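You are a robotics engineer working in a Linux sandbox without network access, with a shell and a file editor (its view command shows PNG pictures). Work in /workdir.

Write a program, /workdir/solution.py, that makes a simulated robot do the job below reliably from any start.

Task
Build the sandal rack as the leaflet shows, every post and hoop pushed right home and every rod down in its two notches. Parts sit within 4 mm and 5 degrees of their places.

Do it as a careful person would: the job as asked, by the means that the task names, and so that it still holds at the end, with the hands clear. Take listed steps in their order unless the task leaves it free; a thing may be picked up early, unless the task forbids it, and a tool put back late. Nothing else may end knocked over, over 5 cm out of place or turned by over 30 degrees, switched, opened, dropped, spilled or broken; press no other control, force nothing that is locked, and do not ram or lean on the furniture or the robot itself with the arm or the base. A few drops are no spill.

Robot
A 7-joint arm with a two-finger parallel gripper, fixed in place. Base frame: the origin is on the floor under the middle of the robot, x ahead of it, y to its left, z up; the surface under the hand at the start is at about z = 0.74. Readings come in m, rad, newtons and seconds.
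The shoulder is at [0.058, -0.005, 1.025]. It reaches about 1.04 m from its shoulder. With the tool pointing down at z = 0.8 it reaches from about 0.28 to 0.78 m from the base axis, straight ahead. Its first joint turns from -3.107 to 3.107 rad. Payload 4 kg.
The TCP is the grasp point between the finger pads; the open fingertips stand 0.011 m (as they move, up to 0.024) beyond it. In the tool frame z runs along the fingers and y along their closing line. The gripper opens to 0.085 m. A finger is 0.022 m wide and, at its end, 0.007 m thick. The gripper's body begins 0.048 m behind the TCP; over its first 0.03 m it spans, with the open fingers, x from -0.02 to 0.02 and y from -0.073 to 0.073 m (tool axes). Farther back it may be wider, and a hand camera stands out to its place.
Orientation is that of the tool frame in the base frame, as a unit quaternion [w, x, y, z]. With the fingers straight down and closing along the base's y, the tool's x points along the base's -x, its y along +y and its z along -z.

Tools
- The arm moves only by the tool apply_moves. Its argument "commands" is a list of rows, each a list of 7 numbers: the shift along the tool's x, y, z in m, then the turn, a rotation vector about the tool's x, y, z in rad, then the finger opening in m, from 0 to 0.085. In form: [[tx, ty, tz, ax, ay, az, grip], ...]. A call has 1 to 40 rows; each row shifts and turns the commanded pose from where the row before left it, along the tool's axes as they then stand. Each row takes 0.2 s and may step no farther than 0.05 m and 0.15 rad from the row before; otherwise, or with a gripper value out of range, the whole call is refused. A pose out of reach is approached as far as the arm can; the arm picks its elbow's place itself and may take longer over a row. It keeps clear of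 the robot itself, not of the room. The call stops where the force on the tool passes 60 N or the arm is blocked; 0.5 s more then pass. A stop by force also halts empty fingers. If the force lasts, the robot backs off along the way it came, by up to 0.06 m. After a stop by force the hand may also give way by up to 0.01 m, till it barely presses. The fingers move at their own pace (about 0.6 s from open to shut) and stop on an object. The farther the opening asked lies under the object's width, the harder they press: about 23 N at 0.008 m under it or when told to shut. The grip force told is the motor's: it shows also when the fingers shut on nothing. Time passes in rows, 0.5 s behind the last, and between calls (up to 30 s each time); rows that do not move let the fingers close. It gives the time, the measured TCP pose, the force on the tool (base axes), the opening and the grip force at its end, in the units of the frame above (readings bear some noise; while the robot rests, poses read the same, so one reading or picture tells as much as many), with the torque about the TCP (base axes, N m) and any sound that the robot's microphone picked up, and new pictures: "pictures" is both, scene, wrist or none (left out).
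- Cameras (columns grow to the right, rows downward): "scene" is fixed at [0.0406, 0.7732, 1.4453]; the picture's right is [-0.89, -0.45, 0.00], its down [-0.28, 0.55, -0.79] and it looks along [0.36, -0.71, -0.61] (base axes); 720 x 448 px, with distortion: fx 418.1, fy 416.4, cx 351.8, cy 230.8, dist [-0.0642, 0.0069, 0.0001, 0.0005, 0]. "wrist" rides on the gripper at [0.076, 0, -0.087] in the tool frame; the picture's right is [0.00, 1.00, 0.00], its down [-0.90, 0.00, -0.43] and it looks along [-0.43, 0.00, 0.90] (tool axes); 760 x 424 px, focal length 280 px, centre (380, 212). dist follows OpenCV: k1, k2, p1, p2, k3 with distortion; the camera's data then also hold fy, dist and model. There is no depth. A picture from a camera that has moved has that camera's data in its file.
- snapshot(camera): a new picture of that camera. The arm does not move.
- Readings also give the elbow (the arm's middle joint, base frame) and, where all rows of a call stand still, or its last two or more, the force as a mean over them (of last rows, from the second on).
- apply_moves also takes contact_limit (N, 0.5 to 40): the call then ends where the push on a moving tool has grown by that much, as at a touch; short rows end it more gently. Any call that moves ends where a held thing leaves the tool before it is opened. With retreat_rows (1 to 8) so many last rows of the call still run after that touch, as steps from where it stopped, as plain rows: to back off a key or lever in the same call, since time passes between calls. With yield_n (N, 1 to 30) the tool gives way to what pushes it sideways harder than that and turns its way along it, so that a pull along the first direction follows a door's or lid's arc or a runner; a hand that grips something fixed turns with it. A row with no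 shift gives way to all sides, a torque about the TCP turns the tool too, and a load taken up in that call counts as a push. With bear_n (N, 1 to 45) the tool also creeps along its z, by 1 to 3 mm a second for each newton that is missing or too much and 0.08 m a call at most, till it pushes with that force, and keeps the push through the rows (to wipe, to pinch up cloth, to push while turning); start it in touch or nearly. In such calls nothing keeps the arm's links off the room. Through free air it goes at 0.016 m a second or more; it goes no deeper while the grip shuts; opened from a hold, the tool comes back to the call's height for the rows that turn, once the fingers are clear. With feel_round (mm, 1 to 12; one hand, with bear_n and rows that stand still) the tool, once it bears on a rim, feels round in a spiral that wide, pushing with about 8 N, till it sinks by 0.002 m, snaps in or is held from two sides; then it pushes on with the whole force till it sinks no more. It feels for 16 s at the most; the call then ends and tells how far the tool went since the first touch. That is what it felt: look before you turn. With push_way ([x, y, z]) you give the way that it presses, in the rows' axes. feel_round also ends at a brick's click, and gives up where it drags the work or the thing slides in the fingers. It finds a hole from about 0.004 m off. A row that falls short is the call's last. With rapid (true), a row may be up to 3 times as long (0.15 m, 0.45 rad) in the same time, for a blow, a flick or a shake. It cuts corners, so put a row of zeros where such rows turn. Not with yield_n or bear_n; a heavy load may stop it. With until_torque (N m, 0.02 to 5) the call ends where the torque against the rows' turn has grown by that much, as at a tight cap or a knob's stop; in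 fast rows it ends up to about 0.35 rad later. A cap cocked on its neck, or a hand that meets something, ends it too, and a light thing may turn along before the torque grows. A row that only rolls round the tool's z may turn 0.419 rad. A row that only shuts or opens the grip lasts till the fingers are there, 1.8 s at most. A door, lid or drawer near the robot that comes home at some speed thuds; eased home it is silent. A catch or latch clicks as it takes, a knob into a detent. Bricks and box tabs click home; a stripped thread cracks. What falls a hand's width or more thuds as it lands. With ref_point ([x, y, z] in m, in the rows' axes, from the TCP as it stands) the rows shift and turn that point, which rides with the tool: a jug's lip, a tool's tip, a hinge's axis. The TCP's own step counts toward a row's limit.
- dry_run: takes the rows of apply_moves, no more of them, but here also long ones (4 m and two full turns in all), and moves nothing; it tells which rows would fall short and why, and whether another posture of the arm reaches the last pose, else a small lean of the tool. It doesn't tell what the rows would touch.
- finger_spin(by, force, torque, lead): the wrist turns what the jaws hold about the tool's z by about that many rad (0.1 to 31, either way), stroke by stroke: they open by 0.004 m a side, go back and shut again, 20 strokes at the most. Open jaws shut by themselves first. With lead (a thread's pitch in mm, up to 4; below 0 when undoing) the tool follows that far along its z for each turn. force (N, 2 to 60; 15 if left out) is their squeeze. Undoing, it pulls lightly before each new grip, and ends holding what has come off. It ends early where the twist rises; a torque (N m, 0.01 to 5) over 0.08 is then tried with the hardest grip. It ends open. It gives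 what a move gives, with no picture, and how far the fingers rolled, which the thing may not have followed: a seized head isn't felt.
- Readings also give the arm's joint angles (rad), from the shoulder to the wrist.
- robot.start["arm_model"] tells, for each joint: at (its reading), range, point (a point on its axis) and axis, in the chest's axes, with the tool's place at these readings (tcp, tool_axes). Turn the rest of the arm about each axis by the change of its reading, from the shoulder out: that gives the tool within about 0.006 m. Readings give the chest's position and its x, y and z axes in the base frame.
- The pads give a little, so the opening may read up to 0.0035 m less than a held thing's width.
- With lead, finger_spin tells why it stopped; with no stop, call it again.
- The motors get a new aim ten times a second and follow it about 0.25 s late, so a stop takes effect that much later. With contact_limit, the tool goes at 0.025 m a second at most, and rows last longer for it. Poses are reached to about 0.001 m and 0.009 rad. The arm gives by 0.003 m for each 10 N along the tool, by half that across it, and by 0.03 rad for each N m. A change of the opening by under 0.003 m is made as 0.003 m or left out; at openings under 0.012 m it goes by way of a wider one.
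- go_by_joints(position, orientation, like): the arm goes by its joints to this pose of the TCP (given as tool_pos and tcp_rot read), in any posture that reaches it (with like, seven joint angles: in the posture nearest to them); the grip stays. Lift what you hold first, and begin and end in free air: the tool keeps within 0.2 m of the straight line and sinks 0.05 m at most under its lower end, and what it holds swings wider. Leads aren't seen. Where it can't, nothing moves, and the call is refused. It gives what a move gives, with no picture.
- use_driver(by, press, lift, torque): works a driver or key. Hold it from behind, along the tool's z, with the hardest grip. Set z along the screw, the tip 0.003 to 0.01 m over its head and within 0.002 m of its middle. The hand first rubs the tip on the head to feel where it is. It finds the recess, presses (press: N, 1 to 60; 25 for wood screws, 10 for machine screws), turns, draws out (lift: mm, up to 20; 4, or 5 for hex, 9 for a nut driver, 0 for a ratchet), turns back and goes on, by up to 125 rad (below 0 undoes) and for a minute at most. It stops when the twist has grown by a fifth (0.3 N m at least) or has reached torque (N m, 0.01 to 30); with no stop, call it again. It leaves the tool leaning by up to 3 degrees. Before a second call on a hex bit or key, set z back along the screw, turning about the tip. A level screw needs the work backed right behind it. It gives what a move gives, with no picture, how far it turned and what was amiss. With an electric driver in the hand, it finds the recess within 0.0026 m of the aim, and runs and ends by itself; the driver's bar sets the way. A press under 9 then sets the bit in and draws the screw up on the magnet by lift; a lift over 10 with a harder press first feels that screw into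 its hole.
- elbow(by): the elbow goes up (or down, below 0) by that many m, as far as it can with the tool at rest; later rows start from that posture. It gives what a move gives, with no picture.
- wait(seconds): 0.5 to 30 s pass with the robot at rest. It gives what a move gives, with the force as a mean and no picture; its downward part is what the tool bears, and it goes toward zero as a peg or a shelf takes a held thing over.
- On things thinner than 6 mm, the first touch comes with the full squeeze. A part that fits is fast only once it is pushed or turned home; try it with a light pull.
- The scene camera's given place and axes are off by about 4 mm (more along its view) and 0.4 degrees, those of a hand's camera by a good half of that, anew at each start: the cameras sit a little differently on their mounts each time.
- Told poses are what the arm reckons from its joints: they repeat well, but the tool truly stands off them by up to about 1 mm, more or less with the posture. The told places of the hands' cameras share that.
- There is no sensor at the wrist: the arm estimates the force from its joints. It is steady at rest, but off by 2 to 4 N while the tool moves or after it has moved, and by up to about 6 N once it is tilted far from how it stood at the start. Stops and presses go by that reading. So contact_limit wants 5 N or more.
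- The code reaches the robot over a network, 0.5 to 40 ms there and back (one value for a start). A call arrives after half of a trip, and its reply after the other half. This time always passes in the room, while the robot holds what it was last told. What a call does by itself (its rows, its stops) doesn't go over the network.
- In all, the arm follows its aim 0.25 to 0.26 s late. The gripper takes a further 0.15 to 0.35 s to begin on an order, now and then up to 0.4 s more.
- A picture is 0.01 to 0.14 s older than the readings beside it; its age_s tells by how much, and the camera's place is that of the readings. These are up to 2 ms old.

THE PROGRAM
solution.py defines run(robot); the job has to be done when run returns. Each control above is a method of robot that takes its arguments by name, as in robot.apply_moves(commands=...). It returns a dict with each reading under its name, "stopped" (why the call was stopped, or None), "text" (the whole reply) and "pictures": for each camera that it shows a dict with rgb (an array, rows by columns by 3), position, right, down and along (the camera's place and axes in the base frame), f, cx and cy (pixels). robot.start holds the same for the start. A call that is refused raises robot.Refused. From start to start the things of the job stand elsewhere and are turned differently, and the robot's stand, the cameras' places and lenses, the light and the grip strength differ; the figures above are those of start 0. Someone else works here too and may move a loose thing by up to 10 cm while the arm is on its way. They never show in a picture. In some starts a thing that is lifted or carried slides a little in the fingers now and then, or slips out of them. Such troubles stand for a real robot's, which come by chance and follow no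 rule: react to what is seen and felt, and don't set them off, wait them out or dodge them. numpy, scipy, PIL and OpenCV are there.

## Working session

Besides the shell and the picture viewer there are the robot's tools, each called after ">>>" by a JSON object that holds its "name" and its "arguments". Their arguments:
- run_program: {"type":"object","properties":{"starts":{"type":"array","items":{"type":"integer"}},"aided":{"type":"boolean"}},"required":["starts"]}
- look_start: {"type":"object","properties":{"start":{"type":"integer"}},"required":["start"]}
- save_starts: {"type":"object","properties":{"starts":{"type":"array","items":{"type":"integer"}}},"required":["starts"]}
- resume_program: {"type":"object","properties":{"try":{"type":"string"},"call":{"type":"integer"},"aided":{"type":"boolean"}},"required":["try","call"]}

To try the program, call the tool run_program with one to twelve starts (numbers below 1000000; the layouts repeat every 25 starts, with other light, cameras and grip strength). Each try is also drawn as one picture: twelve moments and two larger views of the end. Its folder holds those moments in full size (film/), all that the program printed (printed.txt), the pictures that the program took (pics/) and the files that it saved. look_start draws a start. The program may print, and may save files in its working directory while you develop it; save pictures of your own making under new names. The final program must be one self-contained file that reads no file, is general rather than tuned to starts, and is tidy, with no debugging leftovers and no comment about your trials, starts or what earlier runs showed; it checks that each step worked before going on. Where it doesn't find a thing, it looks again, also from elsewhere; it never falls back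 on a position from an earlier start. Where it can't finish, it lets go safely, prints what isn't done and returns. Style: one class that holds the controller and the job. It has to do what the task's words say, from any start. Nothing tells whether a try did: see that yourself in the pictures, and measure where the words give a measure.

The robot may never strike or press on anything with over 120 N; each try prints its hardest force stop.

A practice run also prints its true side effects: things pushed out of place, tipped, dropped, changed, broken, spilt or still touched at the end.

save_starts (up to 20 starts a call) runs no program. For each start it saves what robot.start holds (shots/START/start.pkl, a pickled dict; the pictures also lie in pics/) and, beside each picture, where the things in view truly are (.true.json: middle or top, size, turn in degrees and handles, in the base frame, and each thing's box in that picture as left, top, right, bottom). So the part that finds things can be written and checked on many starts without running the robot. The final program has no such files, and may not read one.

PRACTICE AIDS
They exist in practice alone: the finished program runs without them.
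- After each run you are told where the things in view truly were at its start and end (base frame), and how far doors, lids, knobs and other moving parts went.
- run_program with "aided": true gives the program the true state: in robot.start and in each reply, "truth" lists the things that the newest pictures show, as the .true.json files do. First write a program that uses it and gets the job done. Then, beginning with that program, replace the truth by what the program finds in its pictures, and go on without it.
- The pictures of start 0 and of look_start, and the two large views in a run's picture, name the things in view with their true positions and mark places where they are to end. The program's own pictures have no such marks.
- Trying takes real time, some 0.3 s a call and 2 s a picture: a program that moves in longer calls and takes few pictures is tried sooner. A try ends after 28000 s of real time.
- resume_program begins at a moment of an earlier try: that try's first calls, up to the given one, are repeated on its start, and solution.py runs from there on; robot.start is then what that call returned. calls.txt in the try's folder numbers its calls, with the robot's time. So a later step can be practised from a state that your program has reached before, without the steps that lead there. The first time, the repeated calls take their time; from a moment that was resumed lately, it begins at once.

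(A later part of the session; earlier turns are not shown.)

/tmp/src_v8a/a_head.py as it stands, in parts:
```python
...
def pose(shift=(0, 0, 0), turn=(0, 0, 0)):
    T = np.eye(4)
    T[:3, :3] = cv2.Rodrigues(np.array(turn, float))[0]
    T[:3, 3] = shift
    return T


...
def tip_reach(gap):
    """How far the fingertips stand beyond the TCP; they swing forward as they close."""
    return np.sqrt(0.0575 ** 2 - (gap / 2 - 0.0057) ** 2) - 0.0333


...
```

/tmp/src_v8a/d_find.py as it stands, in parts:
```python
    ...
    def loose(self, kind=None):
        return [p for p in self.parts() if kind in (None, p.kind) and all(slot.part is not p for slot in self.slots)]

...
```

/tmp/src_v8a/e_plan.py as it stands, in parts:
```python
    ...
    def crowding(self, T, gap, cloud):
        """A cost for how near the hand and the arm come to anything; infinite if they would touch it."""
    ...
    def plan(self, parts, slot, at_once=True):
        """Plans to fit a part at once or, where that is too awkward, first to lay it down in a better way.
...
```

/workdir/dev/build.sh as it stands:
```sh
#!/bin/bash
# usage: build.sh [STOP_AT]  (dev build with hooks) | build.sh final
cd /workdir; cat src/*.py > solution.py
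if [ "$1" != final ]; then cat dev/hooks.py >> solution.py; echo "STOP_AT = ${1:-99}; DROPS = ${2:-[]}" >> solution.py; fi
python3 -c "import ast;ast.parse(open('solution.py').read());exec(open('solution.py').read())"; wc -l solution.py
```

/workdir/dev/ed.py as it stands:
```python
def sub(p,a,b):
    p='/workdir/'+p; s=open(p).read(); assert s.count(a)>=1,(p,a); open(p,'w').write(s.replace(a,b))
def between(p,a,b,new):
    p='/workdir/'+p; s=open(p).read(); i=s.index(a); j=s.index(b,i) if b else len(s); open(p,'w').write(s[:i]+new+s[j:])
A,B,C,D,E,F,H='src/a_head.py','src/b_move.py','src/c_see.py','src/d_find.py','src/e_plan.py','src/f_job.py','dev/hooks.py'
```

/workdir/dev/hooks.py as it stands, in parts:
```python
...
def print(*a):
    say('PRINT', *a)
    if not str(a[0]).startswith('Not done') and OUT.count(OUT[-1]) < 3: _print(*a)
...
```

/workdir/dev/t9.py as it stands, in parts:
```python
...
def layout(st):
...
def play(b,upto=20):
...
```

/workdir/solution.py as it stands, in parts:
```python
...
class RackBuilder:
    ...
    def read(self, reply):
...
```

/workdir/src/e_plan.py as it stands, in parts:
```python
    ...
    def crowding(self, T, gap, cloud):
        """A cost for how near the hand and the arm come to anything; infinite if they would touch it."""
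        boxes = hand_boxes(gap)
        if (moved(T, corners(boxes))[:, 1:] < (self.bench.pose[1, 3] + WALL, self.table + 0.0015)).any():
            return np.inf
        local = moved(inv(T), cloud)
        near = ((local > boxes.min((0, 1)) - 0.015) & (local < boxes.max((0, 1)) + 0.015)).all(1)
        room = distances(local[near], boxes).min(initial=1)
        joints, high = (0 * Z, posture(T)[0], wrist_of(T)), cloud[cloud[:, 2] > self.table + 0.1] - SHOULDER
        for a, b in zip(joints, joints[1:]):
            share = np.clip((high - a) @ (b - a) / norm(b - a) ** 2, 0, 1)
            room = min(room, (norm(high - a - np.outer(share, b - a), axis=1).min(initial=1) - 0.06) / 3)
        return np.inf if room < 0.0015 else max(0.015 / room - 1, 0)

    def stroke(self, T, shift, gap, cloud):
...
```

View /workdir/pics/a.png

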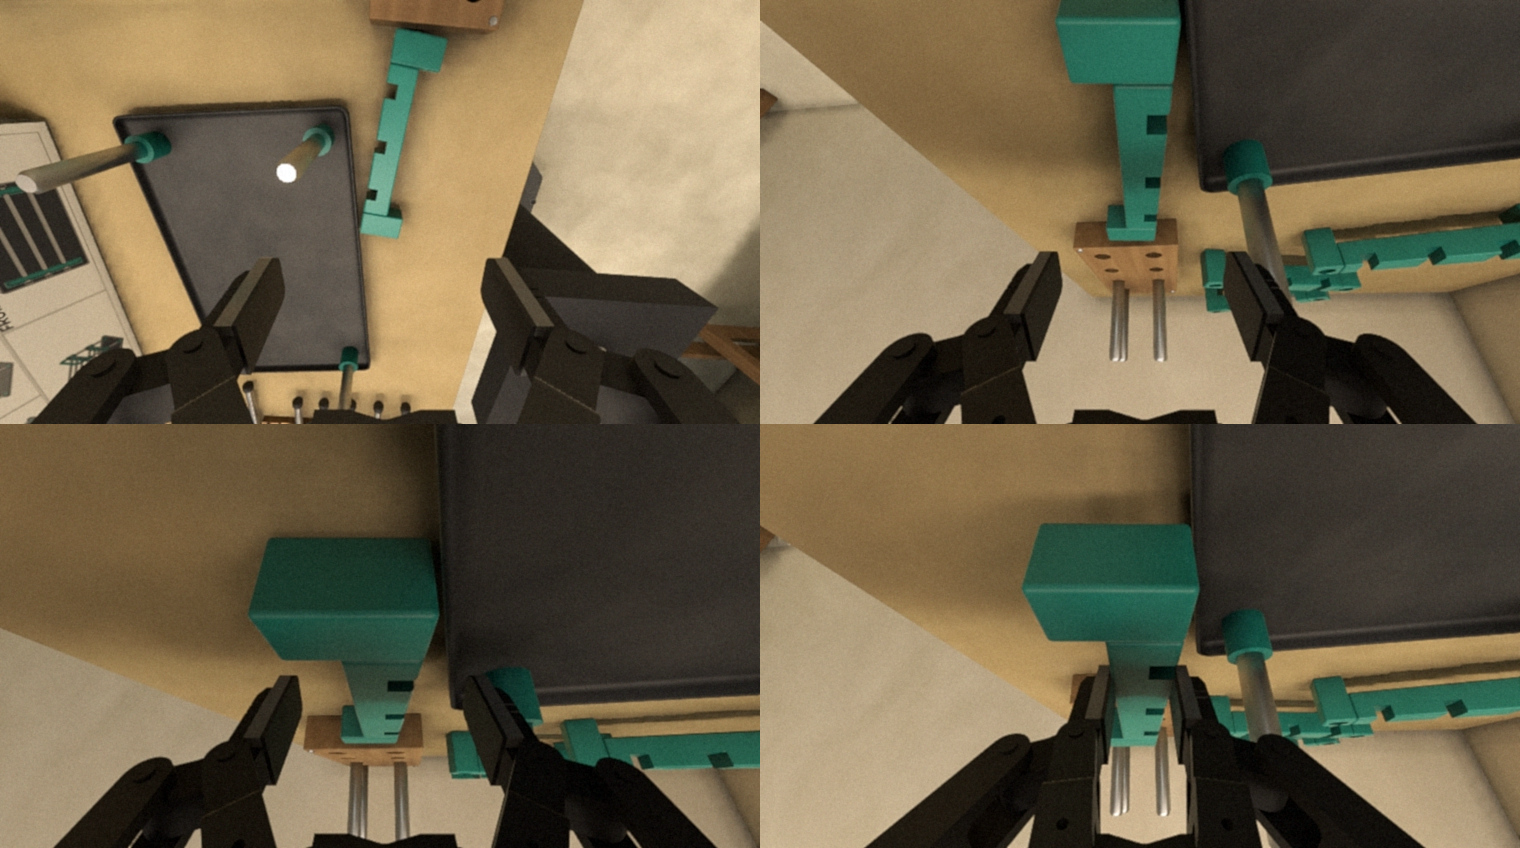

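```bash
cd /workdir/dev; cat > tt.py <<'EOF'
from ed import *
sub(E,'''        """A cost for how near the hand and the arm come to anything; infinite if they would touch it."""
''','''        """A cost for how near the hand and the arm come to anything; infinite if they would touch it.

        Anything between the fingers adds to it, since they would drag that along as they shut.
        """
''')
sub(E,'''        return np.inf if room < 0.0015 else max(0.015 / room - 1, 0)
''','''        between = (abs(local[near] - (tip_reach(0) - 0.02) * Z) < (0.011, gap / 2, 0.02)).all(1).any()
        return np.inf if room < 0.0015 else max(0.015 / room - 1, 0) + 8 * between
''')
EOF
python3 tt.py; export OMP_NUM_THREADS=1
cat > t53.py <<'EOF'
from t9 import *
b=layout(0); play(b,4); slot=b.slots[4]
part=min(b.loose('rail'),key=lambda p:p.pose[0,3])
for roll in (90,-90):
    part.pose=pose((.3787,-.3157,.754),np.radians(-95)*Z)@pose(turn=np.radians(roll)*X)
    if part.pose[0,2]>0:
        t=time.time(); p=b.plan([part],slot); print(p and (p.cost,p.grasp.cost,p.grasp.width,p.grasp.opening,p.tool[:3,3]*1e3,b.crowding(p.tool,p.grasp.opening,p.cloud)),time.time()-t)
EOF
(python3 t9.py > /tmp/a0.txt 2>&1 &) ; python3 t53.py; sleep 290; cat /tmp/a0.txt | cut -c1-130
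```

```text
(np.float64(31.808770353006064), 3.6, 0.026000000000000002, 0.07200000000000001, array([ 384.27, -355.29,  774.67]), np.float64(7.3939419242753015)) 8.82861852645874
0 14s RELAY rail[g3.0 9.2 r0.83 tilt30 ->[ 0.52 -0.49]] RELAY rod[g7.8 11.5 r0.59 tilt0 ->[0.5  0.29]]
1 15s RELAY rail[g3.0 8.3 r0.81 tilt30 ->[ 0.5  -0.45]] RELAY rod[g7.8 12.9 r0.58 tilt0 ->[0.45 0.34]]
2 12s rail[g2.6 7.1 tilt36] RELAY rod[g7.8 12.5 r0.66 tilt0 ->[0.5  0.34]]
3 11s RELAY rod[g7.8 11.6 r0.66 tilt0 ->[0.55 0.34]]
4 12s RELAY rod[g7.8 11.4 r0.65 tilt0 ->[0.5  0.39]]
5 15s RELAY rail[g3.0 8.3 r0.81 tilt30 ->[ 0.47 -0.36]] RELAY rod[g7.8 11.3 r0.58 tilt0 ->[0.4  0.34]]
6 12s RELAY rod[g7.8 12.3 r0.62 tilt0 ->[0.5  0.34]]
7 13s RELAY rail[g3.0 8.4 r0.82 tilt30 ->[ 0.52 -0.31]] RELAY rod[g7.8 11.3 r0.65 tilt0 ->[0.5  0.39]]
8 15s RELAY rail[g3.0 8.4 r0.82 tilt30 ->[ 0.52 -0.47]] RELAY rod[g7.8 11.4 r0.58 tilt0 ->[0.45 0.34]]
9 14s RELAY rail[g3.0 9.0 r0.79 tilt30 ->[ 0.55 -0.51]] RELAY rod[g7.8 12.2 r0.55 tilt0 ->[0.45 0.29]]
10 12s RELAY rod[g7.8 12.1 r0.66 tilt0 ->[0.55 0.34]]
11 15s RELAY rail[g3.2 10.0 r0.87 tilt32 ->[ 0.48 -0.5 ]] RELAY rod[g7.8 12.4 r0.53 tilt0 ->[0.45 0.24]]
12 12s rail[g0.8 7.3 tilt48] RELAY rod[g7.8 11.4 r0.62 tilt0 ->[0.5  0.34]]
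13 14s RELAY rail[g3.4 11.0 r0.90 tilt38 ->[ 0.53 -0.4 ]] RELAY rod[g7.8 12.5 r0.62 tilt0 ->[0.5  0.34]]
14 12s RELAY rod[g7.8 11.5 r0.62 tilt0 ->[0.5  0.34]]
15 15s RELAY rail[g2.7 7.3 r0.78 tilt19 ->[ 0.56 -0.43]] RELAY rod[g7.8 12.6 r0.62 tilt0 ->[0.5  0.34]]
16 8s
17 13s RELAY rod[g7.8 11.8 r0.55 tilt0 ->[0.45 0.29]]
18 11s RELAY rod[g7.8 12.3 r0.68 tilt0 ->[0.45 0.44]]
19 12s rail[g4.6 8.7 tilt36] RELAY rod[g7.8 12.5 r0.55 tilt0 ->[0.45 0.29]]
20 13s RELAY rod[g7.8 12.7 r0.65 tilt0 ->[0.5  0.39]]
21 13s RELAY rod[g7.8 12.4 r0.55 tilt0 ->[0.45 0.29]]
22 13s RELAY rod[g7.8 11.7 r0.58 tilt0 ->[0.4  0.34]]
```

```bash
cd /workdir; sleep 20; tail -2 /tmp/a0.txt; dev/build.sh final; rm -rf /tmp/src_v8; cp -r src /tmp/src_v8; awk 'length>120' solution.py; python3 -m pyflakes solution.py 2>&1 | head; python3 - <<'EOF'
import ast,collections,re
src=open('/workdir/solution.py').read()
words=collections.Counter(re.findall(r'[A-Za-z_]\w*',src))
t=ast.parse(src)
names=set()
for n in ast.walk(t):
    if isinstance(n,(ast.FunctionDef,ast.ClassDef)): names.add(n.name)
    if isinstance(n,ast.Name) and isinstance(n.ctx,ast.Store): names.add(n.id)
    if isinstance(n,ast.Attribute) and isinstance(n.ctx,ast.Store): names.add(n.attr)
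    if isinstance(n,ast.alias): names.add(n.asname or n.name)
print([n for n in names if words[n]<2])
EOF
grep -nE "truth|open\(|pickle|start [0-9]" solution.py
```

```text
23 8s rail[g0.8 7.1 tilt48]
24 11s RELAY rod[g7.8 12.6 r0.65 tilt0 ->[0.5  0.39]]
1433 solution.py
python3.13: No module named pyflakes
['__init__']
```

>>> {"name": "run_program", "arguments": {"starts": [7002,7003,7004,7005,7006,7007,7008,7009,7010,7011,7012,7013]}}

```text
start 7002: the program ran to its end; ended at 1234 s after 380 calls; force stops 0; side effects: none; picture: runs/033_start7002/film.png
truly, at the start (base frame, m): rack base middle [0.489, -0.085, 0.755], turned -72.0 degrees; short post middle [0.383, -0.395, 0.806], turned -90.0 degrees; short post middle [0.383, -0.445, 0.806], turned -90.0 degrees; short post middle [0.383, -0.495, 0.806], turned -90.0 degrees; short post middle [0.383, -0.545, 0.806], turned -90.0 degrees; side rail middle [0.659, -0.416, 0.762], turned -94.0 degrees; side rail middle [0.704, -0.177, 0.762], turned -180.0 degrees; shelf rod middle [0.32, 0.359, 0.749], turned -92.0 degrees; shelf rod middle [0.413, 0.34, 0.758], turned -90.0 degrees; shelf rod middle [0.458, 0.34, 0.758], turned -90.0 degrees; short post middle [0.437, -0.395, 0.806], turned -90.0 degrees; short post middle [0.437, -0.445, 0.806], turned -90.0 degrees; short post middle [0.437, -0.495, 0.806], turned -90.0 degrees; short post middle [0.437, -0.545, 0.806], turned -90.0 degrees; side rail middle [0.597, -0.495, 0.762], turned -82.0 degrees; side rail middle [0.572, -0.603, 0.762], turned 100.0 degrees
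truly, at the end (base frame, m): rack base middle [0.489, -0.083, 0.755], turned -72.0 degrees; short post middle [0.459, -0.262, 0.929], turned -50.0 degrees; short post middle [0.358, 0.042, 0.929], turned -26.0 degrees; short post middle [0.62, -0.208, 0.805], turned -71.0 degrees; short post middle [0.519, 0.095, 0.805], turned -49.0 degrees; side rail middle [0.439, 0.068, 0.867], turned -72.0 degrees; side rail middle [0.539, -0.235, 0.867], turned -72.0 degrees; shelf rod middle [0.488, -0.082, 0.884], turned 109.0 degrees; shelf rod middle [0.441, -0.099, 0.884], turned 108.0 degrees; shelf rod middle [0.536, -0.067, 1.008], turned 108.0 degrees; short post middle [0.62, -0.208, 0.929], turned -72.0 degrees; short post middle [0.519, 0.095, 0.929], turned -49.0 degrees; short post middle [0.459, -0.262, 0.805], turned -27.0 degrees; short post middle [0.358, 0.042, 0.805], turned -27.0 degrees; side rail middle [0.54, -0.235, 0.991], turned -72.0 degrees; side rail middle [0.439, 0.069, 0.991], turned 108.0 degrees
The rack is built.

start 7003: the program ran to its end; ended at 1289 s after 382 calls; force stops 0; side effects: none; picture: runs/033_start7003/film.png
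truly, at the start (base frame, m): rack base middle [0.537, -0.111, 0.755], turned -83.0 degrees; short post middle [0.383, -0.395, 0.806], turned -90.0 degrees; short post middle [0.383, -0.445, 0.806], turned -90.0 degrees; short post middle [0.383, -0.495, 0.806], turned -90.0 degrees; short post middle [0.383, -0.545, 0.806], turned -90.0 degrees; side rail middle [0.617, -0.362, 0.762], turned -84.0 degrees; side rail middle [0.635, -0.43, 0.762], turned -86.0 degrees; shelf rod middle [0.327, 0.322, 0.749], turned -87.0 degrees; shelf rod middle [0.39, 0.306, 0.758], turned -90.0 degrees; shelf rod middle [0.459, 0.34, 0.758], turned -90.0 degrees; short post middle [0.437, -0.395, 0.806], turned -90.0 degrees; short post middle [0.437, -0.445, 0.806], turned -90.0 degrees; short post middle [0.437, -0.495, 0.806], turned -90.0 degrees; short post middle [0.437, -0.545, 0.806], turned -90.0 degrees; side rail middle [0.677, -0.536, 0.762], turned 75.0 degrees; side rail middle [0.512, -0.607, 0.762], turned 161.0 degrees
truly, at the end (base frame, m): rack base middle [0.537, -0.11, 0.755], turned -83.0 degrees; short post middle [0.473, -0.279, 0.929], turned -60.0 degrees; short post middle [0.642, -0.258, 0.805], turned -61.0 degrees; side rail middle [0.557, -0.269, 0.867], turned -83.0 degrees; shelf rod middle [0.537, -0.109, 0.884], turned 97.0 degrees; shelf rod middle [0.587, -0.103, 0.884], turned 97.0 degrees; shelf rod middle [0.587, -0.103, 1.008], turned 97.0 degrees; short post middle [0.642, -0.259, 0.929], turned -60.0 degrees; short post middle [0.602, 0.059, 0.929], turned -69.0 degrees; short post middle [0.473, -0.279, 0.805], turned -61.0 degrees; side rail middle [0.557, -0.269, 0.991], turned 97.0 degrees; side rail middle [0.518, 0.049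, 0.991], turned -83.0 degrees; shelf rod middle [0.537, -0.109, 1.008], turned 97.0 degrees; shelf rod middle [0.489, -0.115, 1.008], turned 97.0 degrees; shelf rod middle [0.487, -0.115, 0.884], turned 97.0 degrees; end hoop middle [0.557, -0.269, 1.033], turned -83.0 degrees
Setback: a rod slipped out of the fingers.
The rack is built.

start 7004: the program ran to its end; ended at 1294 s after 389 calls; force stops 0; side effects: none; picture: runs/033_start7004/film.png
truly, at the start (base frame, m): rack base middle [0.458, -0.058, 0.755], turned 94.0 degrees; short post middle [0.333, -0.345, 0.806], turned -90.0 degrees; short post middle [0.333, -0.395, 0.806], turned -90.0 degrees; short post middle [0.333, -0.445, 0.806], turned -90.0 degrees; short post middle [0.333, -0.495, 0.806], turned -90.0 degrees; side rail middle [0.632, -0.308, 0.762], turned -96.0 degrees; side rail middle [0.554, -0.415, 0.762], turned -75.0 degrees; shelf rod middle [0.318, 0.39, 0.758], turned -90.0 degrees; shelf rod middle [0.363, 0.39, 0.758], turned -90.0 degrees; shelf rod middle [0.408, 0.39, 0.758], turned -90.0 degrees; short post middle [0.387, -0.345, 0.806], turned -90.0 degrees; short post middle [0.387, -0.395, 0.806], turned -90.0 degrees; short post middle [0.387, -0.445, 0.806], turned -90.0 degrees; short post middle [0.387, -0.495, 0.806], turned -90.0 degrees; side rail middle [0.447, -0.576, 0.762], turned 96.0 degrees; side rail middle [0.612, -0.572, 0.762], turned 4.0 degrees
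truly, at the end (base frame, m): rack base middle [0.458, -0.057, 0.755], turned 94.0 degrees; short post middle [0.384, -0.223, 0.805], turned -64.0 degrees; short post middle [0.363, 0.096, 0.929], turned -19.0 degrees; short post middle [0.553, -0.212, 0.929], turned -64.0 degrees; short post middle [0.532, 0.108, 0.805], turned -41.0 degrees; side rail middle [0.469, -0.217, 0.867], turned -86.0 degrees; side rail middle [0.447, 0.102, 0.867], turned -86.0 degrees; shelf rod middle [0.507, -0.054, 0.884], turned 94.0 degrees; shelf rod middle [0.459, -0.059, 0.884], turned 94.0 degrees; shelf rod middle [0.409, -0.062, 0.884], turned 94.0 degrees; short post middle [0.553, -0.211, 0.805], turned -64.0 degrees; short post middle [0.533, 0.108, 0.929], turned -63.0 degrees; short post middle [0.384, -0.223, 0.929], turned -64.0 degrees; short post middle [0.362, 0.097, 0.805], turned 4.0 degrees; side rail middle [0.469, -0.217, 0.991], turned 94.0 degrees; side rail middle [0.448, 0.103, 0.991], turned 94.0 degrees
The rack is built.

start 7005: the program ran to its end; ended at 1448 s after 431 calls; force stops 0; side effects: none; picture: runs/033_start7005/film.png
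truly, at the start (base frame, m): rack base middle [0.42, -0.029, 0.755], turned 13.0 degrees; short post middle [0.283, -0.395, 0.806], turned -90.0 degrees; short post middle [0.283, -0.445, 0.806], turned -90.0 degrees; short post middle [0.283, -0.495, 0.806], turned -90.0 degrees; short post middle [0.283, -0.545, 0.806], turned -90.0 degrees; side rail middle [0.318, -0.628, 0.762], turned 86.0 degrees; side rail middle [0.427, -0.33, 0.762], turned 96.0 degrees; shelf rod middle [0.269, 0.34, 0.758], turned -90.0 degrees; shelf rod middle [0.313, 0.343, 0.758], turned -90.0 degrees; shelf rod middle [0.359, 0.34, 0.758], turned -90.0 degrees; short post middle [0.337, -0.395, 0.806], turned -90.0 degrees; short post middle [0.337, -0.445, 0.806], turned -90.0 degrees; short post middle [0.337, -0.495, 0.806], turned -90.0 degrees; short post middle [0.337, -0.545, 0.806], turned -90.0 degrees; side rail middle [0.494, -0.472, 0.762], turned 132.0 degrees; side rail middle [0.585, -0.624, 0.762], turned -68.0 degrees
truly, at the end (base frame, m): rack base middle [0.419, -0.029, 0.755], turned 13.0 degrees; short post middle [0.594, -0.077, 0.805], turned -32.0 degrees; short post middle [0.245, 0.018, 0.929], turned -9.0 degrees; short post middle [0.557, 0.089, 0.929], turned -10.0 degrees; short post middle [0.244, 0.018, 0.805], turned 58.0 degrees; side rail middle [0.264, -0.065, 0.991], turned 13.0 degrees; side rail middle [0.263, -0.065, 0.867], turned 13.0 degrees; shelf rod middle [0.42, -0.03, 1.008], turned -167.0 degrees; shelf rod middle [0.43, -0.078, 1.008], turned -167.0 degrees; shelf rod middle [0.409, 0.02, 0.884], turned -167.0 degrees; short post middle [0.282, -0.147, 0.805], turned -77.0 degrees; short post middle [0.595, -0.077, 0.929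], turned -78.0 degrees; short post middle [0.556, 0.089, 0.805], turned -10.0 degrees; side rail middle [0.576, 0.006, 0.867], turned 13.0 degrees; side rail middle [0.576, 0.006, 0.991], turned -167.0 degrees; shelf rod middle [0.431, -0.078, 0.884], turned -167.0 degrees
The rack is built.

start 7006: the program ran to its end; ended at 1207 s after 378 calls; force stops 0; side effects: none; picture: runs/033_start7006/film.png
truly, at the start (base frame, m): rack base middle [0.505, -0.081, 0.755], turned -101.0 degrees; short post middle [0.333, -0.395, 0.806], turned -90.0 degrees; short post middle [0.333, -0.445, 0.806], turned -90.0 degrees; short post middle [0.333, -0.495, 0.806], turned -90.0 degrees; short post middle [0.333, -0.545, 0.806], turned -90.0 degrees; side rail middle [0.755, -0.566, 0.762], turned -114.0 degrees; side rail middle [0.558, -0.427, 0.762], turned 84.0 degrees; shelf rod middle [0.268, 0.261, 0.749], turned -89.0 degrees; shelf rod middle [0.363, 0.34, 0.758], turned -90.0 degrees; shelf rod middle [0.408, 0.34, 0.758], turned -90.0 degrees; short post middle [0.387, -0.395, 0.806], turned -90.0 degrees; short post middle [0.387, -0.445, 0.806], turned -90.0 degrees; short post middle [0.387, -0.495, 0.806], turned -90.0 degrees; short post middle [0.387, -0.545, 0.806], turned -90.0 degrees; side rail middle [0.537, -0.507, 0.762], turned -84.0 degrees; side rail middle [0.399, -0.615, 0.762], turned 78.0 degrees
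truly, at the end (base frame, m): rack base middle [0.504, -0.082, 0.755], turned -101.0 degrees; short post middle [0.452, 0.092, 0.929], turned -34.0 degrees; short post middle [0.39, -0.222, 0.929], turned -34.0 degrees; short post middle [0.452, 0.092, 0.805], turned 11.0 degrees; short post middle [0.557, -0.255, 0.805], turned -79.0 degrees; side rail middle [0.535, 0.075, 0.991], turned -101.0 degrees; side rail middle [0.535, 0.076, 0.867], turned 79.0 degrees; shelf rod middle [0.455, -0.073, 1.008], turned -101.0 degrees; shelf rod middle [0.505, -0.082, 0.884], turned -101.0 degrees; shelf rod middle [0.455, -0.073, 0.884], turned -101.0 degrees; short post middle [0.618, 0.059, 0.929], turned -56.0 degrees; short post middle [0.557, -0.255, 0.929], turned -79.0 degrees; short post middle [0.618, 0.059, 0.805], turned -34.0 degrees; short post middle [0.39, -0.222, 0.805], turned -56.0 degrees; side rail middle [0.473, -0.239, 0.867], turned -101.0 degrees; side rail middle [0.473, -0.239, 0.991], turned 79.0 degrees
Setback: a rail sat askew in the fingers.
The rack is built.

start 7007: the program ran to its end; ended at 1501 s after 445 calls; force stops 0; side effects: none; picture: runs/033_start7007/film.png
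truly, at the start (base frame, m): rack base middle [0.474, 0.02, 0.755], turned 1.0 degrees; short post middle [0.333, -0.345, 0.806], turned -90.0 degrees; short post middle [0.333, -0.395, 0.806], turned -90.0 degrees; short post middle [0.333, -0.445, 0.806], turned -90.0 degrees; short post middle [0.333, -0.495, 0.806], turned -90.0 degrees; side rail middle [0.422, -0.138, 0.762], turned 89.0 degrees; side rail middle [0.541, -0.344, 0.762], turned -69.0 degrees; shelf rod middle [0.278, 0.352, 0.749], turned -84.0 degrees; shelf rod middle [0.352, 0.39, 0.758], turned -96.0 degrees; shelf rod middle [0.409, 0.39, 0.758], turned -90.0 degrees; short post middle [0.387, -0.345, 0.806], turned -90.0 degrees; short post middle [0.387, -0.395, 0.806], turned -90.0 degrees; short post middle [0.387, -0.445, 0.806], turned -90.0 degrees; short post middle [0.387, -0.495, 0.806], turned -90.0 degrees; side rail middle [0.568, -0.451, 0.762], turned -96.0 degrees; side rail middle [0.635, -0.581, 0.762], turned -74.0 degrees
truly, at the end (base frame, m): rack base middle [0.474, 0.02, 0.755], turned 1.0 degrees; short post middle [0.313, 0.103, 0.805], turned 8.0 degrees; short post middle [0.636, -0.063, 0.805], turned -33.0 degrees; short post middle [0.633, 0.107, 0.929], turned -22.0 degrees; short post middle [0.314, 0.103, 0.929], turned 24.0 degrees; side rail middle [0.315, 0.018, 0.867], turned -179.0 degrees; side rail middle [0.635, 0.022, 0.867], turned 1.0 degrees; shelf rod middle [0.475, 0.02, 0.884], turned -179.0 degrees; shelf rod middle [0.475, -0.03, 0.884], turned -179.0 degrees; shelf rod middle [0.476, -0.03, 1.008], turned -179.0 degrees; short post middle [0.316, -0.067, 0.805], turned -67.0 degrees; short post middle [0.633, 0.107, 0.805],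 turned 1.0 degrees; short post middle [0.636, -0.063, 0.929], turned -67.0 degrees; short post middle [0.316, -0.067, 0.929], turned -67.0 degrees; side rail middle [0.315, 0.018, 0.991], turned 1.0 degrees; side rail middle [0.635, 0.023, 0.991], turned 1.0 degrees
Setback: a rail sat askew in the fingers.
The rack is built.

start 7008: the program ran to its end; ended at 1575 s after 442 calls; force stops 0; side effects: none; picture: runs/033_start7008/film.png
truly, at the start (base frame, m): rack base middle [0.468, -0.114, 0.755], turned -87.0 degrees; short post middle [0.283, -0.395, 0.806], turned -90.0 degrees; short post middle [0.283, -0.445, 0.806], turned -90.0 degrees; short post middle [0.283, -0.495, 0.806], turned -90.0 degrees; short post middle [0.283, -0.545, 0.806], turned -90.0 degrees; side rail middle [0.54, -0.343, 0.762], turned -88.0 degrees; side rail middle [0.546, -0.655, 0.762], turned -65.0 degrees; shelf rod middle [0.268, 0.34, 0.758], turned -90.0 degrees; shelf rod middle [0.313, 0.34, 0.758], turned -90.0 degrees; shelf rod middle [0.358, 0.34, 0.758], turned -90.0 degrees; short post middle [0.337, -0.395, 0.806], turned -90.0 degrees; short post middle [0.337, -0.445, 0.806], turned -90.0 degrees; short post middle [0.337, -0.495, 0.806], turned -90.0 degrees; short post middle [0.337, -0.545, 0.806], turned -90.0 degrees; side rail middle [0.547, -0.465, 0.762], turned 99.0 degrees; side rail middle [0.536, -0.547, 0.762], turned -105.0 degrees
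truly, at the end (base frame, m): rack base middle [0.468, -0.115, 0.755], turned -87.0 degrees; short post middle [0.375, 0.041, 0.805], turned -20.0 degrees; short post middle [0.56, -0.271, 0.929], turned -65.0 degrees; short post middle [0.376, 0.041, 0.929], turned -31.0 degrees; short post middle [0.56, -0.27, 0.805], turned -65.0 degrees; side rail middle [0.475, -0.274, 0.867], turned -87.0 degrees; side rail middle [0.461, 0.045, 0.991], turned 93.0 degrees; shelf rod middle [0.417, -0.118, 0.884], turned 93.0 degrees; shelf rod middle [0.468, -0.115, 0.884], turned 93.0 degrees; shelf rod middle [0.518, -0.113, 0.884], turned 93.0 degrees; short post middle [0.39, -0.279, 0.929], turned -42.0 degrees; short post middle [0.39, -0.278, 0.805], turned -65.0 degrees; side rail middle [0.46, 0.045, 0.867], turned 93.0 degrees; side rail middle [0.475, -0.275, 0.991], turned -87.0 degrees; shelf rod middle [0.469, -0.116, 1.008], turned 93.0 degrees; shelf rod middle [0.519, -0.112, 1.008], turned 93.0 degrees
Setback: a rail slipped out of the fingers.
Setback: a rod slipped out of the fingers.
The rack is built.

start 7009: the program did not end by itself; ended at 1172 s after 335 calls; force stops 0; side effects: none; picture: runs/033_start7009/film.png
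truly, at the start (base frame, m): rack base middle [0.484, -0.128, 0.755], turned -90.0 degrees; short post middle [0.283, -0.445, 0.806], turned -90.0 degrees; short post middle [0.283, -0.495, 0.806], turned -90.0 degrees; short post middle [0.283, -0.545, 0.806], turned -90.0 degrees; short post middle [0.283, -0.595, 0.806], turned -90.0 degrees; side rail middle [0.581, -0.379, 0.762], turned -81.0 degrees; side rail middle [0.585, -0.445, 0.762], turned -89.0 degrees; shelf rod middle [0.268, 0.29, 0.758], turned -90.0 degrees; shelf rod middle [0.225, 0.257, 0.749], turned -91.0 degrees; shelf rod middle [0.358, 0.29, 0.758], turned -90.0 degrees; short post middle [0.337, -0.495, 0.806], turned -90.0 degrees; short post middle [0.337, -0.545, 0.806], turned -90.0 degrees; short post middle [0.337, -0.595, 0.806], turned -90.0 degrees; side rail middle [0.565, -0.551, 0.762], turned -75.0 degrees; side rail middle [0.465, -0.673, 0.762], turned 115.0 degrees; shelf rod middle [0.403, 0.29, 0.758], turned -90.0 degrees
truly, at the end (base frame, m): rack base middle [0.478, -0.13, 0.755], turned -92.0 degrees; short post middle [0.558, -0.292, 0.805], turned -68.0 degrees; short post middle [0.389, -0.287, 0.929], turned -69.0 degrees; short post middle [0.397, 0.032, 0.805], turned -2.0 degrees; short post middle [0.568, 0.028, 0.929], turned -69.0 degrees; side rail middle [0.474, -0.29, 0.867], turned -92.0 degrees; side rail middle [0.482, 0.03, 0.867], turned -91.0 degrees; shelf rod middle [0.477, -0.13, 0.884], turned 88.0 degrees; shelf rod middle [0.225, 0.257, 0.749], turned -91.0 degrees; shelf rod middle [0.429, -0.13, 0.884], turned 88.0 degrees; short post middle [0.388, -0.287, 0.805], turned -46.0 degrees; short post middle [0.567, 0.028, 0.805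], turned -58.0 degrees; short post middle [0.398, 0.032, 0.929], turned -25.0 degrees; side rail middle [0.452, -0.687, 0.762], turned 110.0 degrees; shelf rod middle [0.403, 0.29, 0.758], turned -90.0 degrees; shelf rod middle [0.446, 0.29, 0.758], turned -90.0 degrees
Setback: a post slipped out of the fingers.
Setback: a rail is not where it was.
Setback: no rail lay where it could be taken.
Setback: no rail lay where it could be taken.
Setback: no rail lay where it could be taken.

start 7010: the program ran to its end; ended at 1168 s after 370 calls; force stops 0; side effects: none; picture: runs/033_start7010/film.png
truly, at the start (base frame, m): rack base middle [0.49, -0.077, 0.755], turned -101.0 degrees; short post middle [0.383, -0.395, 0.806], turned -90.0 degrees; short post middle [0.383, -0.445, 0.806], turned -90.0 degrees; short post middle [0.383, -0.495, 0.806], turned -90.0 degrees; short post middle [0.383, -0.545, 0.806], turned -90.0 degrees; side rail middle [0.591, -0.317, 0.762], turned -92.0 degrees; side rail middle [0.591, -0.388, 0.762], turned -91.0 degrees; shelf rod middle [0.369, 0.34, 0.758], turned -90.0 degrees; shelf rod middle [0.414, 0.34, 0.758], turned -90.0 degrees; shelf rod middle [0.459, 0.34, 0.758], turned -90.0 degrees; short post middle [0.437, -0.395, 0.806], turned -90.0 degrees; short post middle [0.437, -0.445, 0.806], turned -90.0 degrees; short post middle [0.437, -0.495, 0.806], turned -90.0 degrees; short post middle [0.437, -0.545, 0.806], turned -90.0 degrees; side rail middle [0.625, -0.467, 0.762], turned -85.0 degrees; side rail middle [0.553, -0.602, 0.762], turned -139.0 degrees
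truly, at the end (base frame, m): rack base middle [0.49, -0.077, 0.755], turned -101.0 degrees; short post middle [0.437, 0.096, 0.805], turned -11.0 degrees; short post middle [0.376, -0.218, 0.929], turned -56.0 degrees; short post middle [0.437, 0.096, 0.929], turned -11.0 degrees; short post middle [0.543, -0.25, 0.805], turned -78.0 degrees; side rail middle [0.46, -0.234, 0.867], turned -101.0 degrees; side rail middle [0.52, 0.08, 0.867], turned -101.0 degrees; shelf rod middle [0.49, -0.076, 0.884], turned -101.0 degrees; shelf rod middle [0.441, -0.066, 0.884], turned -101.0 degrees; shelf rod middle [0.54, -0.088, 1.008], turned -101.0 degrees; short post middle [0.604, 0.064, 0.805], turned -33.0 degrees; short post middle [0.543, -0.25, 0.929], turned -78.0 degrees; short post middle [0.604, 0.064, 0.929], turned -56.0 degrees; short post middle [0.376, -0.218, 0.805], turned -56.0 degrees; side rail middle [0.46, -0.234, 0.991], turned -101.0 degrees; side rail middle [0.521, 0.08, 0.991], turned -101.0 degrees
The rack is built.

start 7011: the program ran to its end; ended at 1404 s after 409 calls; force stops 0; side effects: none; picture: runs/033_start7011/film.png
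truly, at the start (base frame, m): rack base middle [0.398, -0.167, 0.755], turned 87.0 degrees; short post middle [0.283, -0.495, 0.806], turned -90.0 degrees; short post middle [0.283, -0.545, 0.806], turned -90.0 degrees; short post middle [0.283, -0.595, 0.806], turned -90.0 degrees; short post middle [0.283, -0.645, 0.806], turned -90.0 degrees; side rail middle [0.537, -0.41, 0.762], turned -79.0 degrees; side rail middle [0.478, -0.491, 0.762], turned 90.0 degrees; shelf rod middle [0.223, 0.235, 0.749], turned -84.0 degrees; shelf rod middle [0.313, 0.24, 0.758], turned -90.0 degrees; shelf rod middle [0.358, 0.24, 0.758], turned -90.0 degrees; short post middle [0.337, -0.495, 0.806], turned -90.0 degrees; short post middle [0.337, -0.545, 0.806], turned -90.0 degrees; short post middle [0.337, -0.595, 0.806], turned -90.0 degrees; short post middle [0.337, -0.645, 0.806], turned -90.0 degrees; side rail middle [0.488, -0.588, 0.762], turned -86.0 degrees; side rail middle [0.505, -0.744, 0.762], turned 95.0 degrees
truly, at the end (base frame, m): rack base middle [0.397, -0.166, 0.755], turned 87.0 degrees; short post middle [0.321, -0.001, 0.805], turned -26.0 degrees; short post middle [0.303, -0.321, 0.805], turned -48.0 degrees; short post middle [0.473, -0.331, 0.929], turned -3.0 degrees; short post middle [0.491, -0.011, 0.929], turned -48.0 degrees; side rail middle [0.406, -0.006, 0.867], turned 87.0 degrees; side rail middle [0.388, -0.326, 0.991], turned 87.0 degrees; shelf rod middle [0.347, -0.164, 1.008], turned 87.0 degrees; shelf rod middle [0.398, -0.166, 1.008], turned 87.0 degrees; shelf rod middle [0.448, -0.17, 1.008], turned 87.0 degrees; short post middle [0.49, -0.011, 0.805], turned -71.0 degrees; short post middle [0.473, -0.33, 0.805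], turned -93.0 degrees; short post middle [0.303, -0.322, 0.929], turned -49.0 degrees; short post middle [0.321, -0.002, 0.929], turned -26.0 degrees; side rail middle [0.388, -0.326, 0.867], turned -93.0 degrees; side rail middle [0.406, -0.006, 0.991], turned 87.0 degrees
Setback: the fingers did not get round a rail.
The rack is built.

start 7012: the program ran to its end; ended at 2155 s after 555 calls; force stops 0; side effects: none; picture: runs/033_start7012/film.png
truly, at the start (base frame, m): rack base middle [0.472, -0.082, 0.755], turned 177.0 degrees; short post middle [0.333, -0.395, 0.806], turned -90.0 degrees; short post middle [0.333, -0.445, 0.806], turned -90.0 degrees; short post middle [0.333, -0.495, 0.806], turned -90.0 degrees; short post middle [0.333, -0.545, 0.806], turned -90.0 degrees; side rail middle [0.427, -0.336, 0.762], turned -93.0 degrees; side rail middle [0.645, -0.533, 0.762], turned -87.0 degrees; shelf rod middle [0.266, 0.323, 0.749], turned -94.0 degrees; shelf rod middle [0.364, 0.34, 0.758], turned -90.0 degrees; shelf rod middle [0.409, 0.34, 0.758], turned -90.0 degrees; short post middle [0.387, -0.395, 0.806], turned -90.0 degrees; short post middle [0.387, -0.445, 0.806], turned -90.0 degrees; short post middle [0.387, -0.495, 0.806], turned -90.0 degrees; short post middle [0.387, -0.545, 0.806], turned -90.0 degrees; side rail middle [0.601, -0.433, 0.762], turned -116.0 degrees; side rail middle [0.712, -0.617, 0.762], turned 81.0 degrees
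truly, at the end (base frame, m): rack base middle [0.472, -0.082, 0.755], turned 177.0 degrees; short post middle [0.636, -0.005, 0.805], turned -47.0 degrees; short post middle [0.628, -0.175, 0.929], turned -35.0 degrees; short post middle [0.316, 0.01, 0.805], turned -43.0 degrees; side rail middle [0.313, -0.074, 0.867], turned 177.0 degrees; side rail middle [0.632, -0.09, 0.991], turned 177.0 degrees; shelf rod middle [0.474, -0.032, 0.884], turned 177.0 degrees; shelf rod middle [0.471, -0.082, 0.884], turned 177.0 degrees; shelf rod middle [0.471, -0.132, 0.884], turned 177.0 degrees; short post middle [0.628, -0.175, 0.805], turned -30.0 degrees; short post middle [0.636, -0.005, 0.929], turned -70.0 degrees; side rail middle [0.632, -0.09, 0.867], turned 177.0 degrees; shelf rod middle [0.472, -0.083, 1.008], turned 177.0 degrees; shelf rod middle [0.474, -0.032, 1.008], turned 177.0 degrees; shelf rod middle [0.469, -0.133, 1.008], turned 177.0 degrees; end hoop middle [0.632, -0.09, 1.033], turned -3.0 degrees
Setback: a rod does not sit right.
Setback: a rail slipped out of the fingers.
Setback: a rail slipped out of the fingers.
Setback: a rail slipped out of the fingers.
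Setback: a rod slipped out of the fingers.
The rack is built.

start 7013: the program ran to its end; ended at 1292 s after 390 calls; force stops 0; side effects: none; picture: runs/033_start7013/film.png
truly, at the start (base frame, m): rack base middle [0.502, -0.068, 0.755], turned -87.0 degrees; short post middle [0.333, -0.395, 0.806], turned -90.0 degrees; short post middle [0.333, -0.445, 0.806], turned -90.0 degrees; short post middle [0.333, -0.495, 0.806], turned -90.0 degrees; short post middle [0.333, -0.545, 0.806], turned -90.0 degrees; side rail middle [0.62, -0.322, 0.762], turned -87.0 degrees; side rail middle [0.643, -0.422, 0.762], turned -103.0 degrees; shelf rod middle [0.278, 0.319, 0.749], turned -86.0 degrees; shelf rod middle [0.363, 0.34, 0.758], turned -90.0 degrees; shelf rod middle [0.408, 0.34, 0.758], turned -90.0 degrees; short post middle [0.387, -0.395, 0.806], turned -90.0 degrees; short post middle [0.387, -0.445, 0.806], turned -90.0 degrees; short post middle [0.387, -0.495, 0.806], turned -90.0 degrees; short post middle [0.387, -0.545, 0.806], turned -90.0 degrees; side rail middle [0.53, -0.513, 0.762], turned -76.0 degrees; shelf rod middle [0.453, 0.34, 0.758], turned -90.0 degrees
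truly, at the end (base frame, m): rack base middle [0.502, -0.067, 0.755], turned -87.0 degrees; short post middle [0.409, 0.089, 0.805], turned 3.0 degrees; short post middle [0.425, -0.231, 0.929], turned -65.0 degrees; short post middle [0.409, 0.089, 0.929], turned 3.0 degrees; short post middle [0.594, -0.223, 0.805], turned -65.0 degrees; side rail middle [0.51, -0.227, 0.867], turned -87.0 degrees; side rail middle [0.494, 0.093, 0.867], turned -87.0 degrees; shelf rod middle [0.502, -0.066, 0.884], turned 93.0 degrees; shelf rod middle [0.452, -0.07, 0.884], turned 93.0 degrees; shelf rod middle [0.552, -0.066, 1.008], turned 93.0 degrees; short post middle [0.579, 0.097, 0.805], turned -42.0 degrees; short post middle [0.595, -0.223, 0.929], turned -64.0 degrees; short post middle [0.579, 0.097, 0.929], turned -65.0 degrees; short post middle [0.425, -0.231, 0.805], turned -64.0 degrees; side rail middle [0.494, 0.093, 0.991], turned -87.0 degrees; side rail middle [0.51, -0.227, 0.991], turned -87.0 degrees
The rack is built.
```

```bash
cd /workdir; ls -la runs/033_start7009 | head -20; cat runs/033_start7009/printed.txt | tail -20; tail -5 runs/033_start7009/calls.txt | cut -c1-250; ls runs/033_start7009/pics | wc -l; ls -l --time-style=full-iso runs/033_start7009/pics | tail -4; ls -l --time-style=full-iso runs/033_start7009/pics | head -4; cat dev/t49.py
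```

```text
total 1552
drwxr-xr-x   4 agent agent    4096 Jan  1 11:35 .
drwxr-xr-x 136 agent agent    4096 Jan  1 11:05 ..
-rw-r--r--   1 agent agent    7919 Jan  1  1970 calls.txt
drwxr-xr-x   2 agent agent    4096 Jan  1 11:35 film
-rw-r--r--   1 agent agent 1458971 Jan  1  1970 film.png
drwxr-xr-x   2 agent agent   20480 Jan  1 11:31 pics
-rw-r--r--   1 agent agent     219 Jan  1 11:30 printed.txt
-rw-r--r--   1 agent agent   79358 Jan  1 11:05 solution.py
Setback: a post slipped out of the fingers.
Setback: a rail is not where it was.
Setback: no rail lay where it could be taken.
Setback: no rail lay where it could be taken.
Setback: no rail lay where it could be taken.
331 1156.0 s apply_moves
332 1160.2 s apply_moves
333 1164.6 s apply_moves
334 1168.8 s apply_moves
335 1171.9 s apply_moves
354
-rw-r--r-- 1 agent agent    198 1970-01-01 00:00:00.000000000 +0000 380_wrist.json
-rw-r--r-- 1 agent agent 421556 1970-01-01 00:00:00.000000000 +0000 380_wrist.png
-rw-r--r-- 1 agent agent    197 1970-01-01 00:00:00.000000000 +0000 383_wrist.json
-rw-r--r-- 1 agent agent 430578 1970-01-01 00:00:00.000000000 +0000 383_wrist.png
total 77004
-rw-r--r-- 1 agent agent    278 1970-01-01 00:00:00.000000000 +0000 000_scene.json
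-rw-r--r-- 1 agent agent 397450 1970-01-01 00:00:00.000000000 +0000 000_scene.png
-rw-r--r-- 1 agent agent    198 1970-01-01 00:00:00.000000000 +0000 000_wrist.json
"""views of an unaided try"""
from off import *
def shots(run):
    for f in sorted(glob.glob(f'/workdir/runs/{run}/pics/*_wrist.json')):
        w=json.load(open(f)); w['file']=f[:-4]+'png'; w['n']=int(f.split('/')[-1][:3]); yield w
def vw(w,gap=.085): w=dict(w); w['rgb']=cv2.imread(w['file'])[:,:,::-1]; v=mkview(w,gap); v.id=w['n']; return v
if __name__=='__main__':
    W=list(shots(sys.argv[1]))
    if len(sys.argv)==3: print(*[f"{w['n']}:{np.array(w['position'])}" for w in W if w['n']>int(sys.argv[2])][:70])
    else:
        ims=[]
        for n in sys.argv[3:]:
            im=cv2.resize(cv2.imread([w for w in W if w['n']==int(n)][0]['file']),None,fx=float(sys.argv[2]),fy=float(sys.argv[2])); cv2.putText(im,n,(5,20),0,0.7,(255,0,255),2); ims.append(im)
        mont(ims,'/workdir/pics/a.png',2 if float(sys.argv[2])>.7 else 3)
```

View /workdir/runs/033_start7009/film.png

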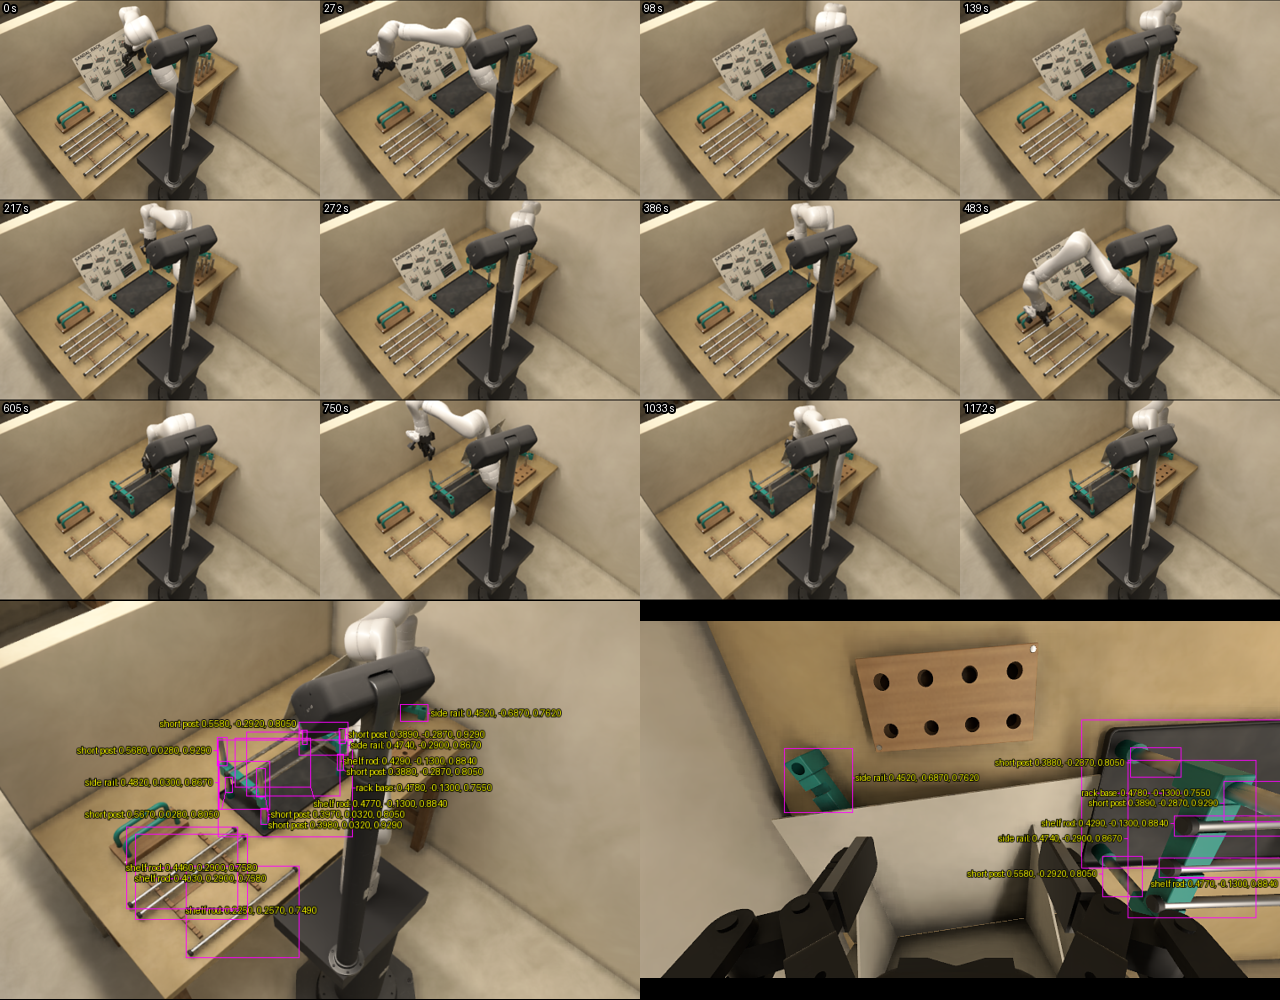

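```bash
cd /workdir/dev; export OMP_NUM_THREADS=1; python3 t49.py 033_start7009 175; sed -n '165,235p' ../runs/033_start7009/calls.txt | awk '{printf "%s:%s%s ", $1,$2,($4=="apply_moves"?"":$4)}'; python3 - <<'EOF'
import cv2,glob,numpy as np
F=sorted(glob.glob('../runs/033_start7009/film/*.png'))
ims=[cv2.imread(f) for f in F[7:11]]
cv2.imwrite('../pics/b.png',np.vstack([np.hstack(ims[:2]),np.hstack(ims[2:])]))
EOF
```

```text
177:[ 0.53 -0.3   1.04] 179:[ 0.53 -0.21  1.01] 187:[ 0.53 -0.21  1.04] 188:[ 0.6  -0.13  1.07] 191:[0.27 0.37 0.93] 192:[0.27 0.37 0.86] 194:[0.27 0.37 0.9 ] 197:[ 0.45 -0.29  1.04] 199:[ 0.46 -0.21  1.  ] 205:[ 0.44 -0.21  1.04] 206:[ 0.55 -0.13  1.07] 208:[0.36 0.37 0.93] 210:[0.36 0.37 0.86] 212:[0.36 0.37 0.9 ] 214:[ 0.4  -0.29  1.04] 216:[ 0.41 -0.21  1.01] 222:[ 0.39 -0.21  1.04] 224:[ 0.5  -0.13  1.07] 226:[ 0.41 -0.52  1.01] 227:[ 0.41 -0.52  0.94] 229:[ 0.41 -0.52  0.98] 230:[ 0.63 -0.32  1.13] 232:[ 0.63 -0.32  1.1 ] 241:[ 0.63 -0.32  1.12] 242:[ 0.53 -0.36  1.18] 244:[ 0.31 -0.56  1.01] 245:[ 0.31 -0.56  0.94] 247:[ 0.31 -0.56  0.98] 250:[ 0.44 -0.34  1.13] 252:[ 0.44 -0.34  1.1 ] 262:[ 0.44 -0.34  1.12] 263:[ 0.44 -0.24  1.18] 265:[ 0.35 -0.63  1.01] 267:[ 0.35 -0.62  0.94] 269:[ 0.35 -0.62  0.98] 271:[0.64 0.02 1.13] 273:[0.64 0.03 1.09] 279:[0.64 0.03 1.12] 280:[0.57 0.1  1.18] 283:[ 0.37 -0.67  1.01] 284:[ 0.37 -0.66  0.94] 286:[ 0.37 -0.66  0.98] 288:[0.47 0.03 1.13] 290:[0.47 0.03 1.09] 297:[0.48 0.03 1.12] 298:[0.4  0.11 1.18] 300:[ 0.59 -0.54  0.97] 301:[ 0.25 -0.49  1.18] 302:[ 0.48 -0.59  1.18] 303:[ 0.62 -0.38  1.18] 304:[ 0.42 -0.27  1.18] 306:[ 0.53 -0.07  1.18] 307:[0.7  0.16 1.18] 308:[0.48 0.15 1.18] 309:[0.34 0.32 1.18] 311:[ 0.4  -0.44  1.07] 314:[ 0.44 -0.53  1.04] 317:[ 0.36 -0.59  1.04] 321:[ 0.3  -0.51  1.07] 325:[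 0.38 -0.42  1.18] 326:[ 0.62 -0.46  1.18] 328:[ 0.71 -0.22  1.18] 329:[ 0.48 -0.17  1.18] 330:[0.54 0.06 1.18] 331:[0.64 0.33 1.18] 332:[0.43 0.27 1.18] 333:[0.25 0.38 1.18] 335:[ 0.33 -0.49  1.07] 337:[ 0.36 -0.58  1.04] 339:[ 0.27 -0.62  1.04]
165:546.9 166:548.7 167:549.6 168:551.6 169:552.5 170:553.8 171:557.0 172:561.4 173:567.7 174:573.2 175:577.1 176:578.5 177:581.0 178:588.9 179:590.4 180:592.5 181:594.8 182:596.4 183:597.3 184:599.2 185:600.2 186:601.5 187:604.6 188:609.1 189:613.8 190:615.9 191:619.9 192:621.5 193:624.0 194:627.9 195:629.0 196:631.2 197:633.0 198:633.9 199:634.9 200:635.8 201:637.7 202:639.8 203:641.6 204:644.7 205:649.4 206:653.3 207:659.4 208:663.1 209:664.5 210:667.0 211:671.4 212:675.9 213:677.0 214:679.4 215:681.2 216:682.1 217:683.1 218:684.0 219:684.9 220:687.0 221:688.0 222:690.1 223:691.9 224:695.1 225:699.7 226:704.9 227:710.9 228:714.6 229:716.0 230:718.5 231:725.7 232:730.4 233:731.5 234:733.8 235:735.4 
```

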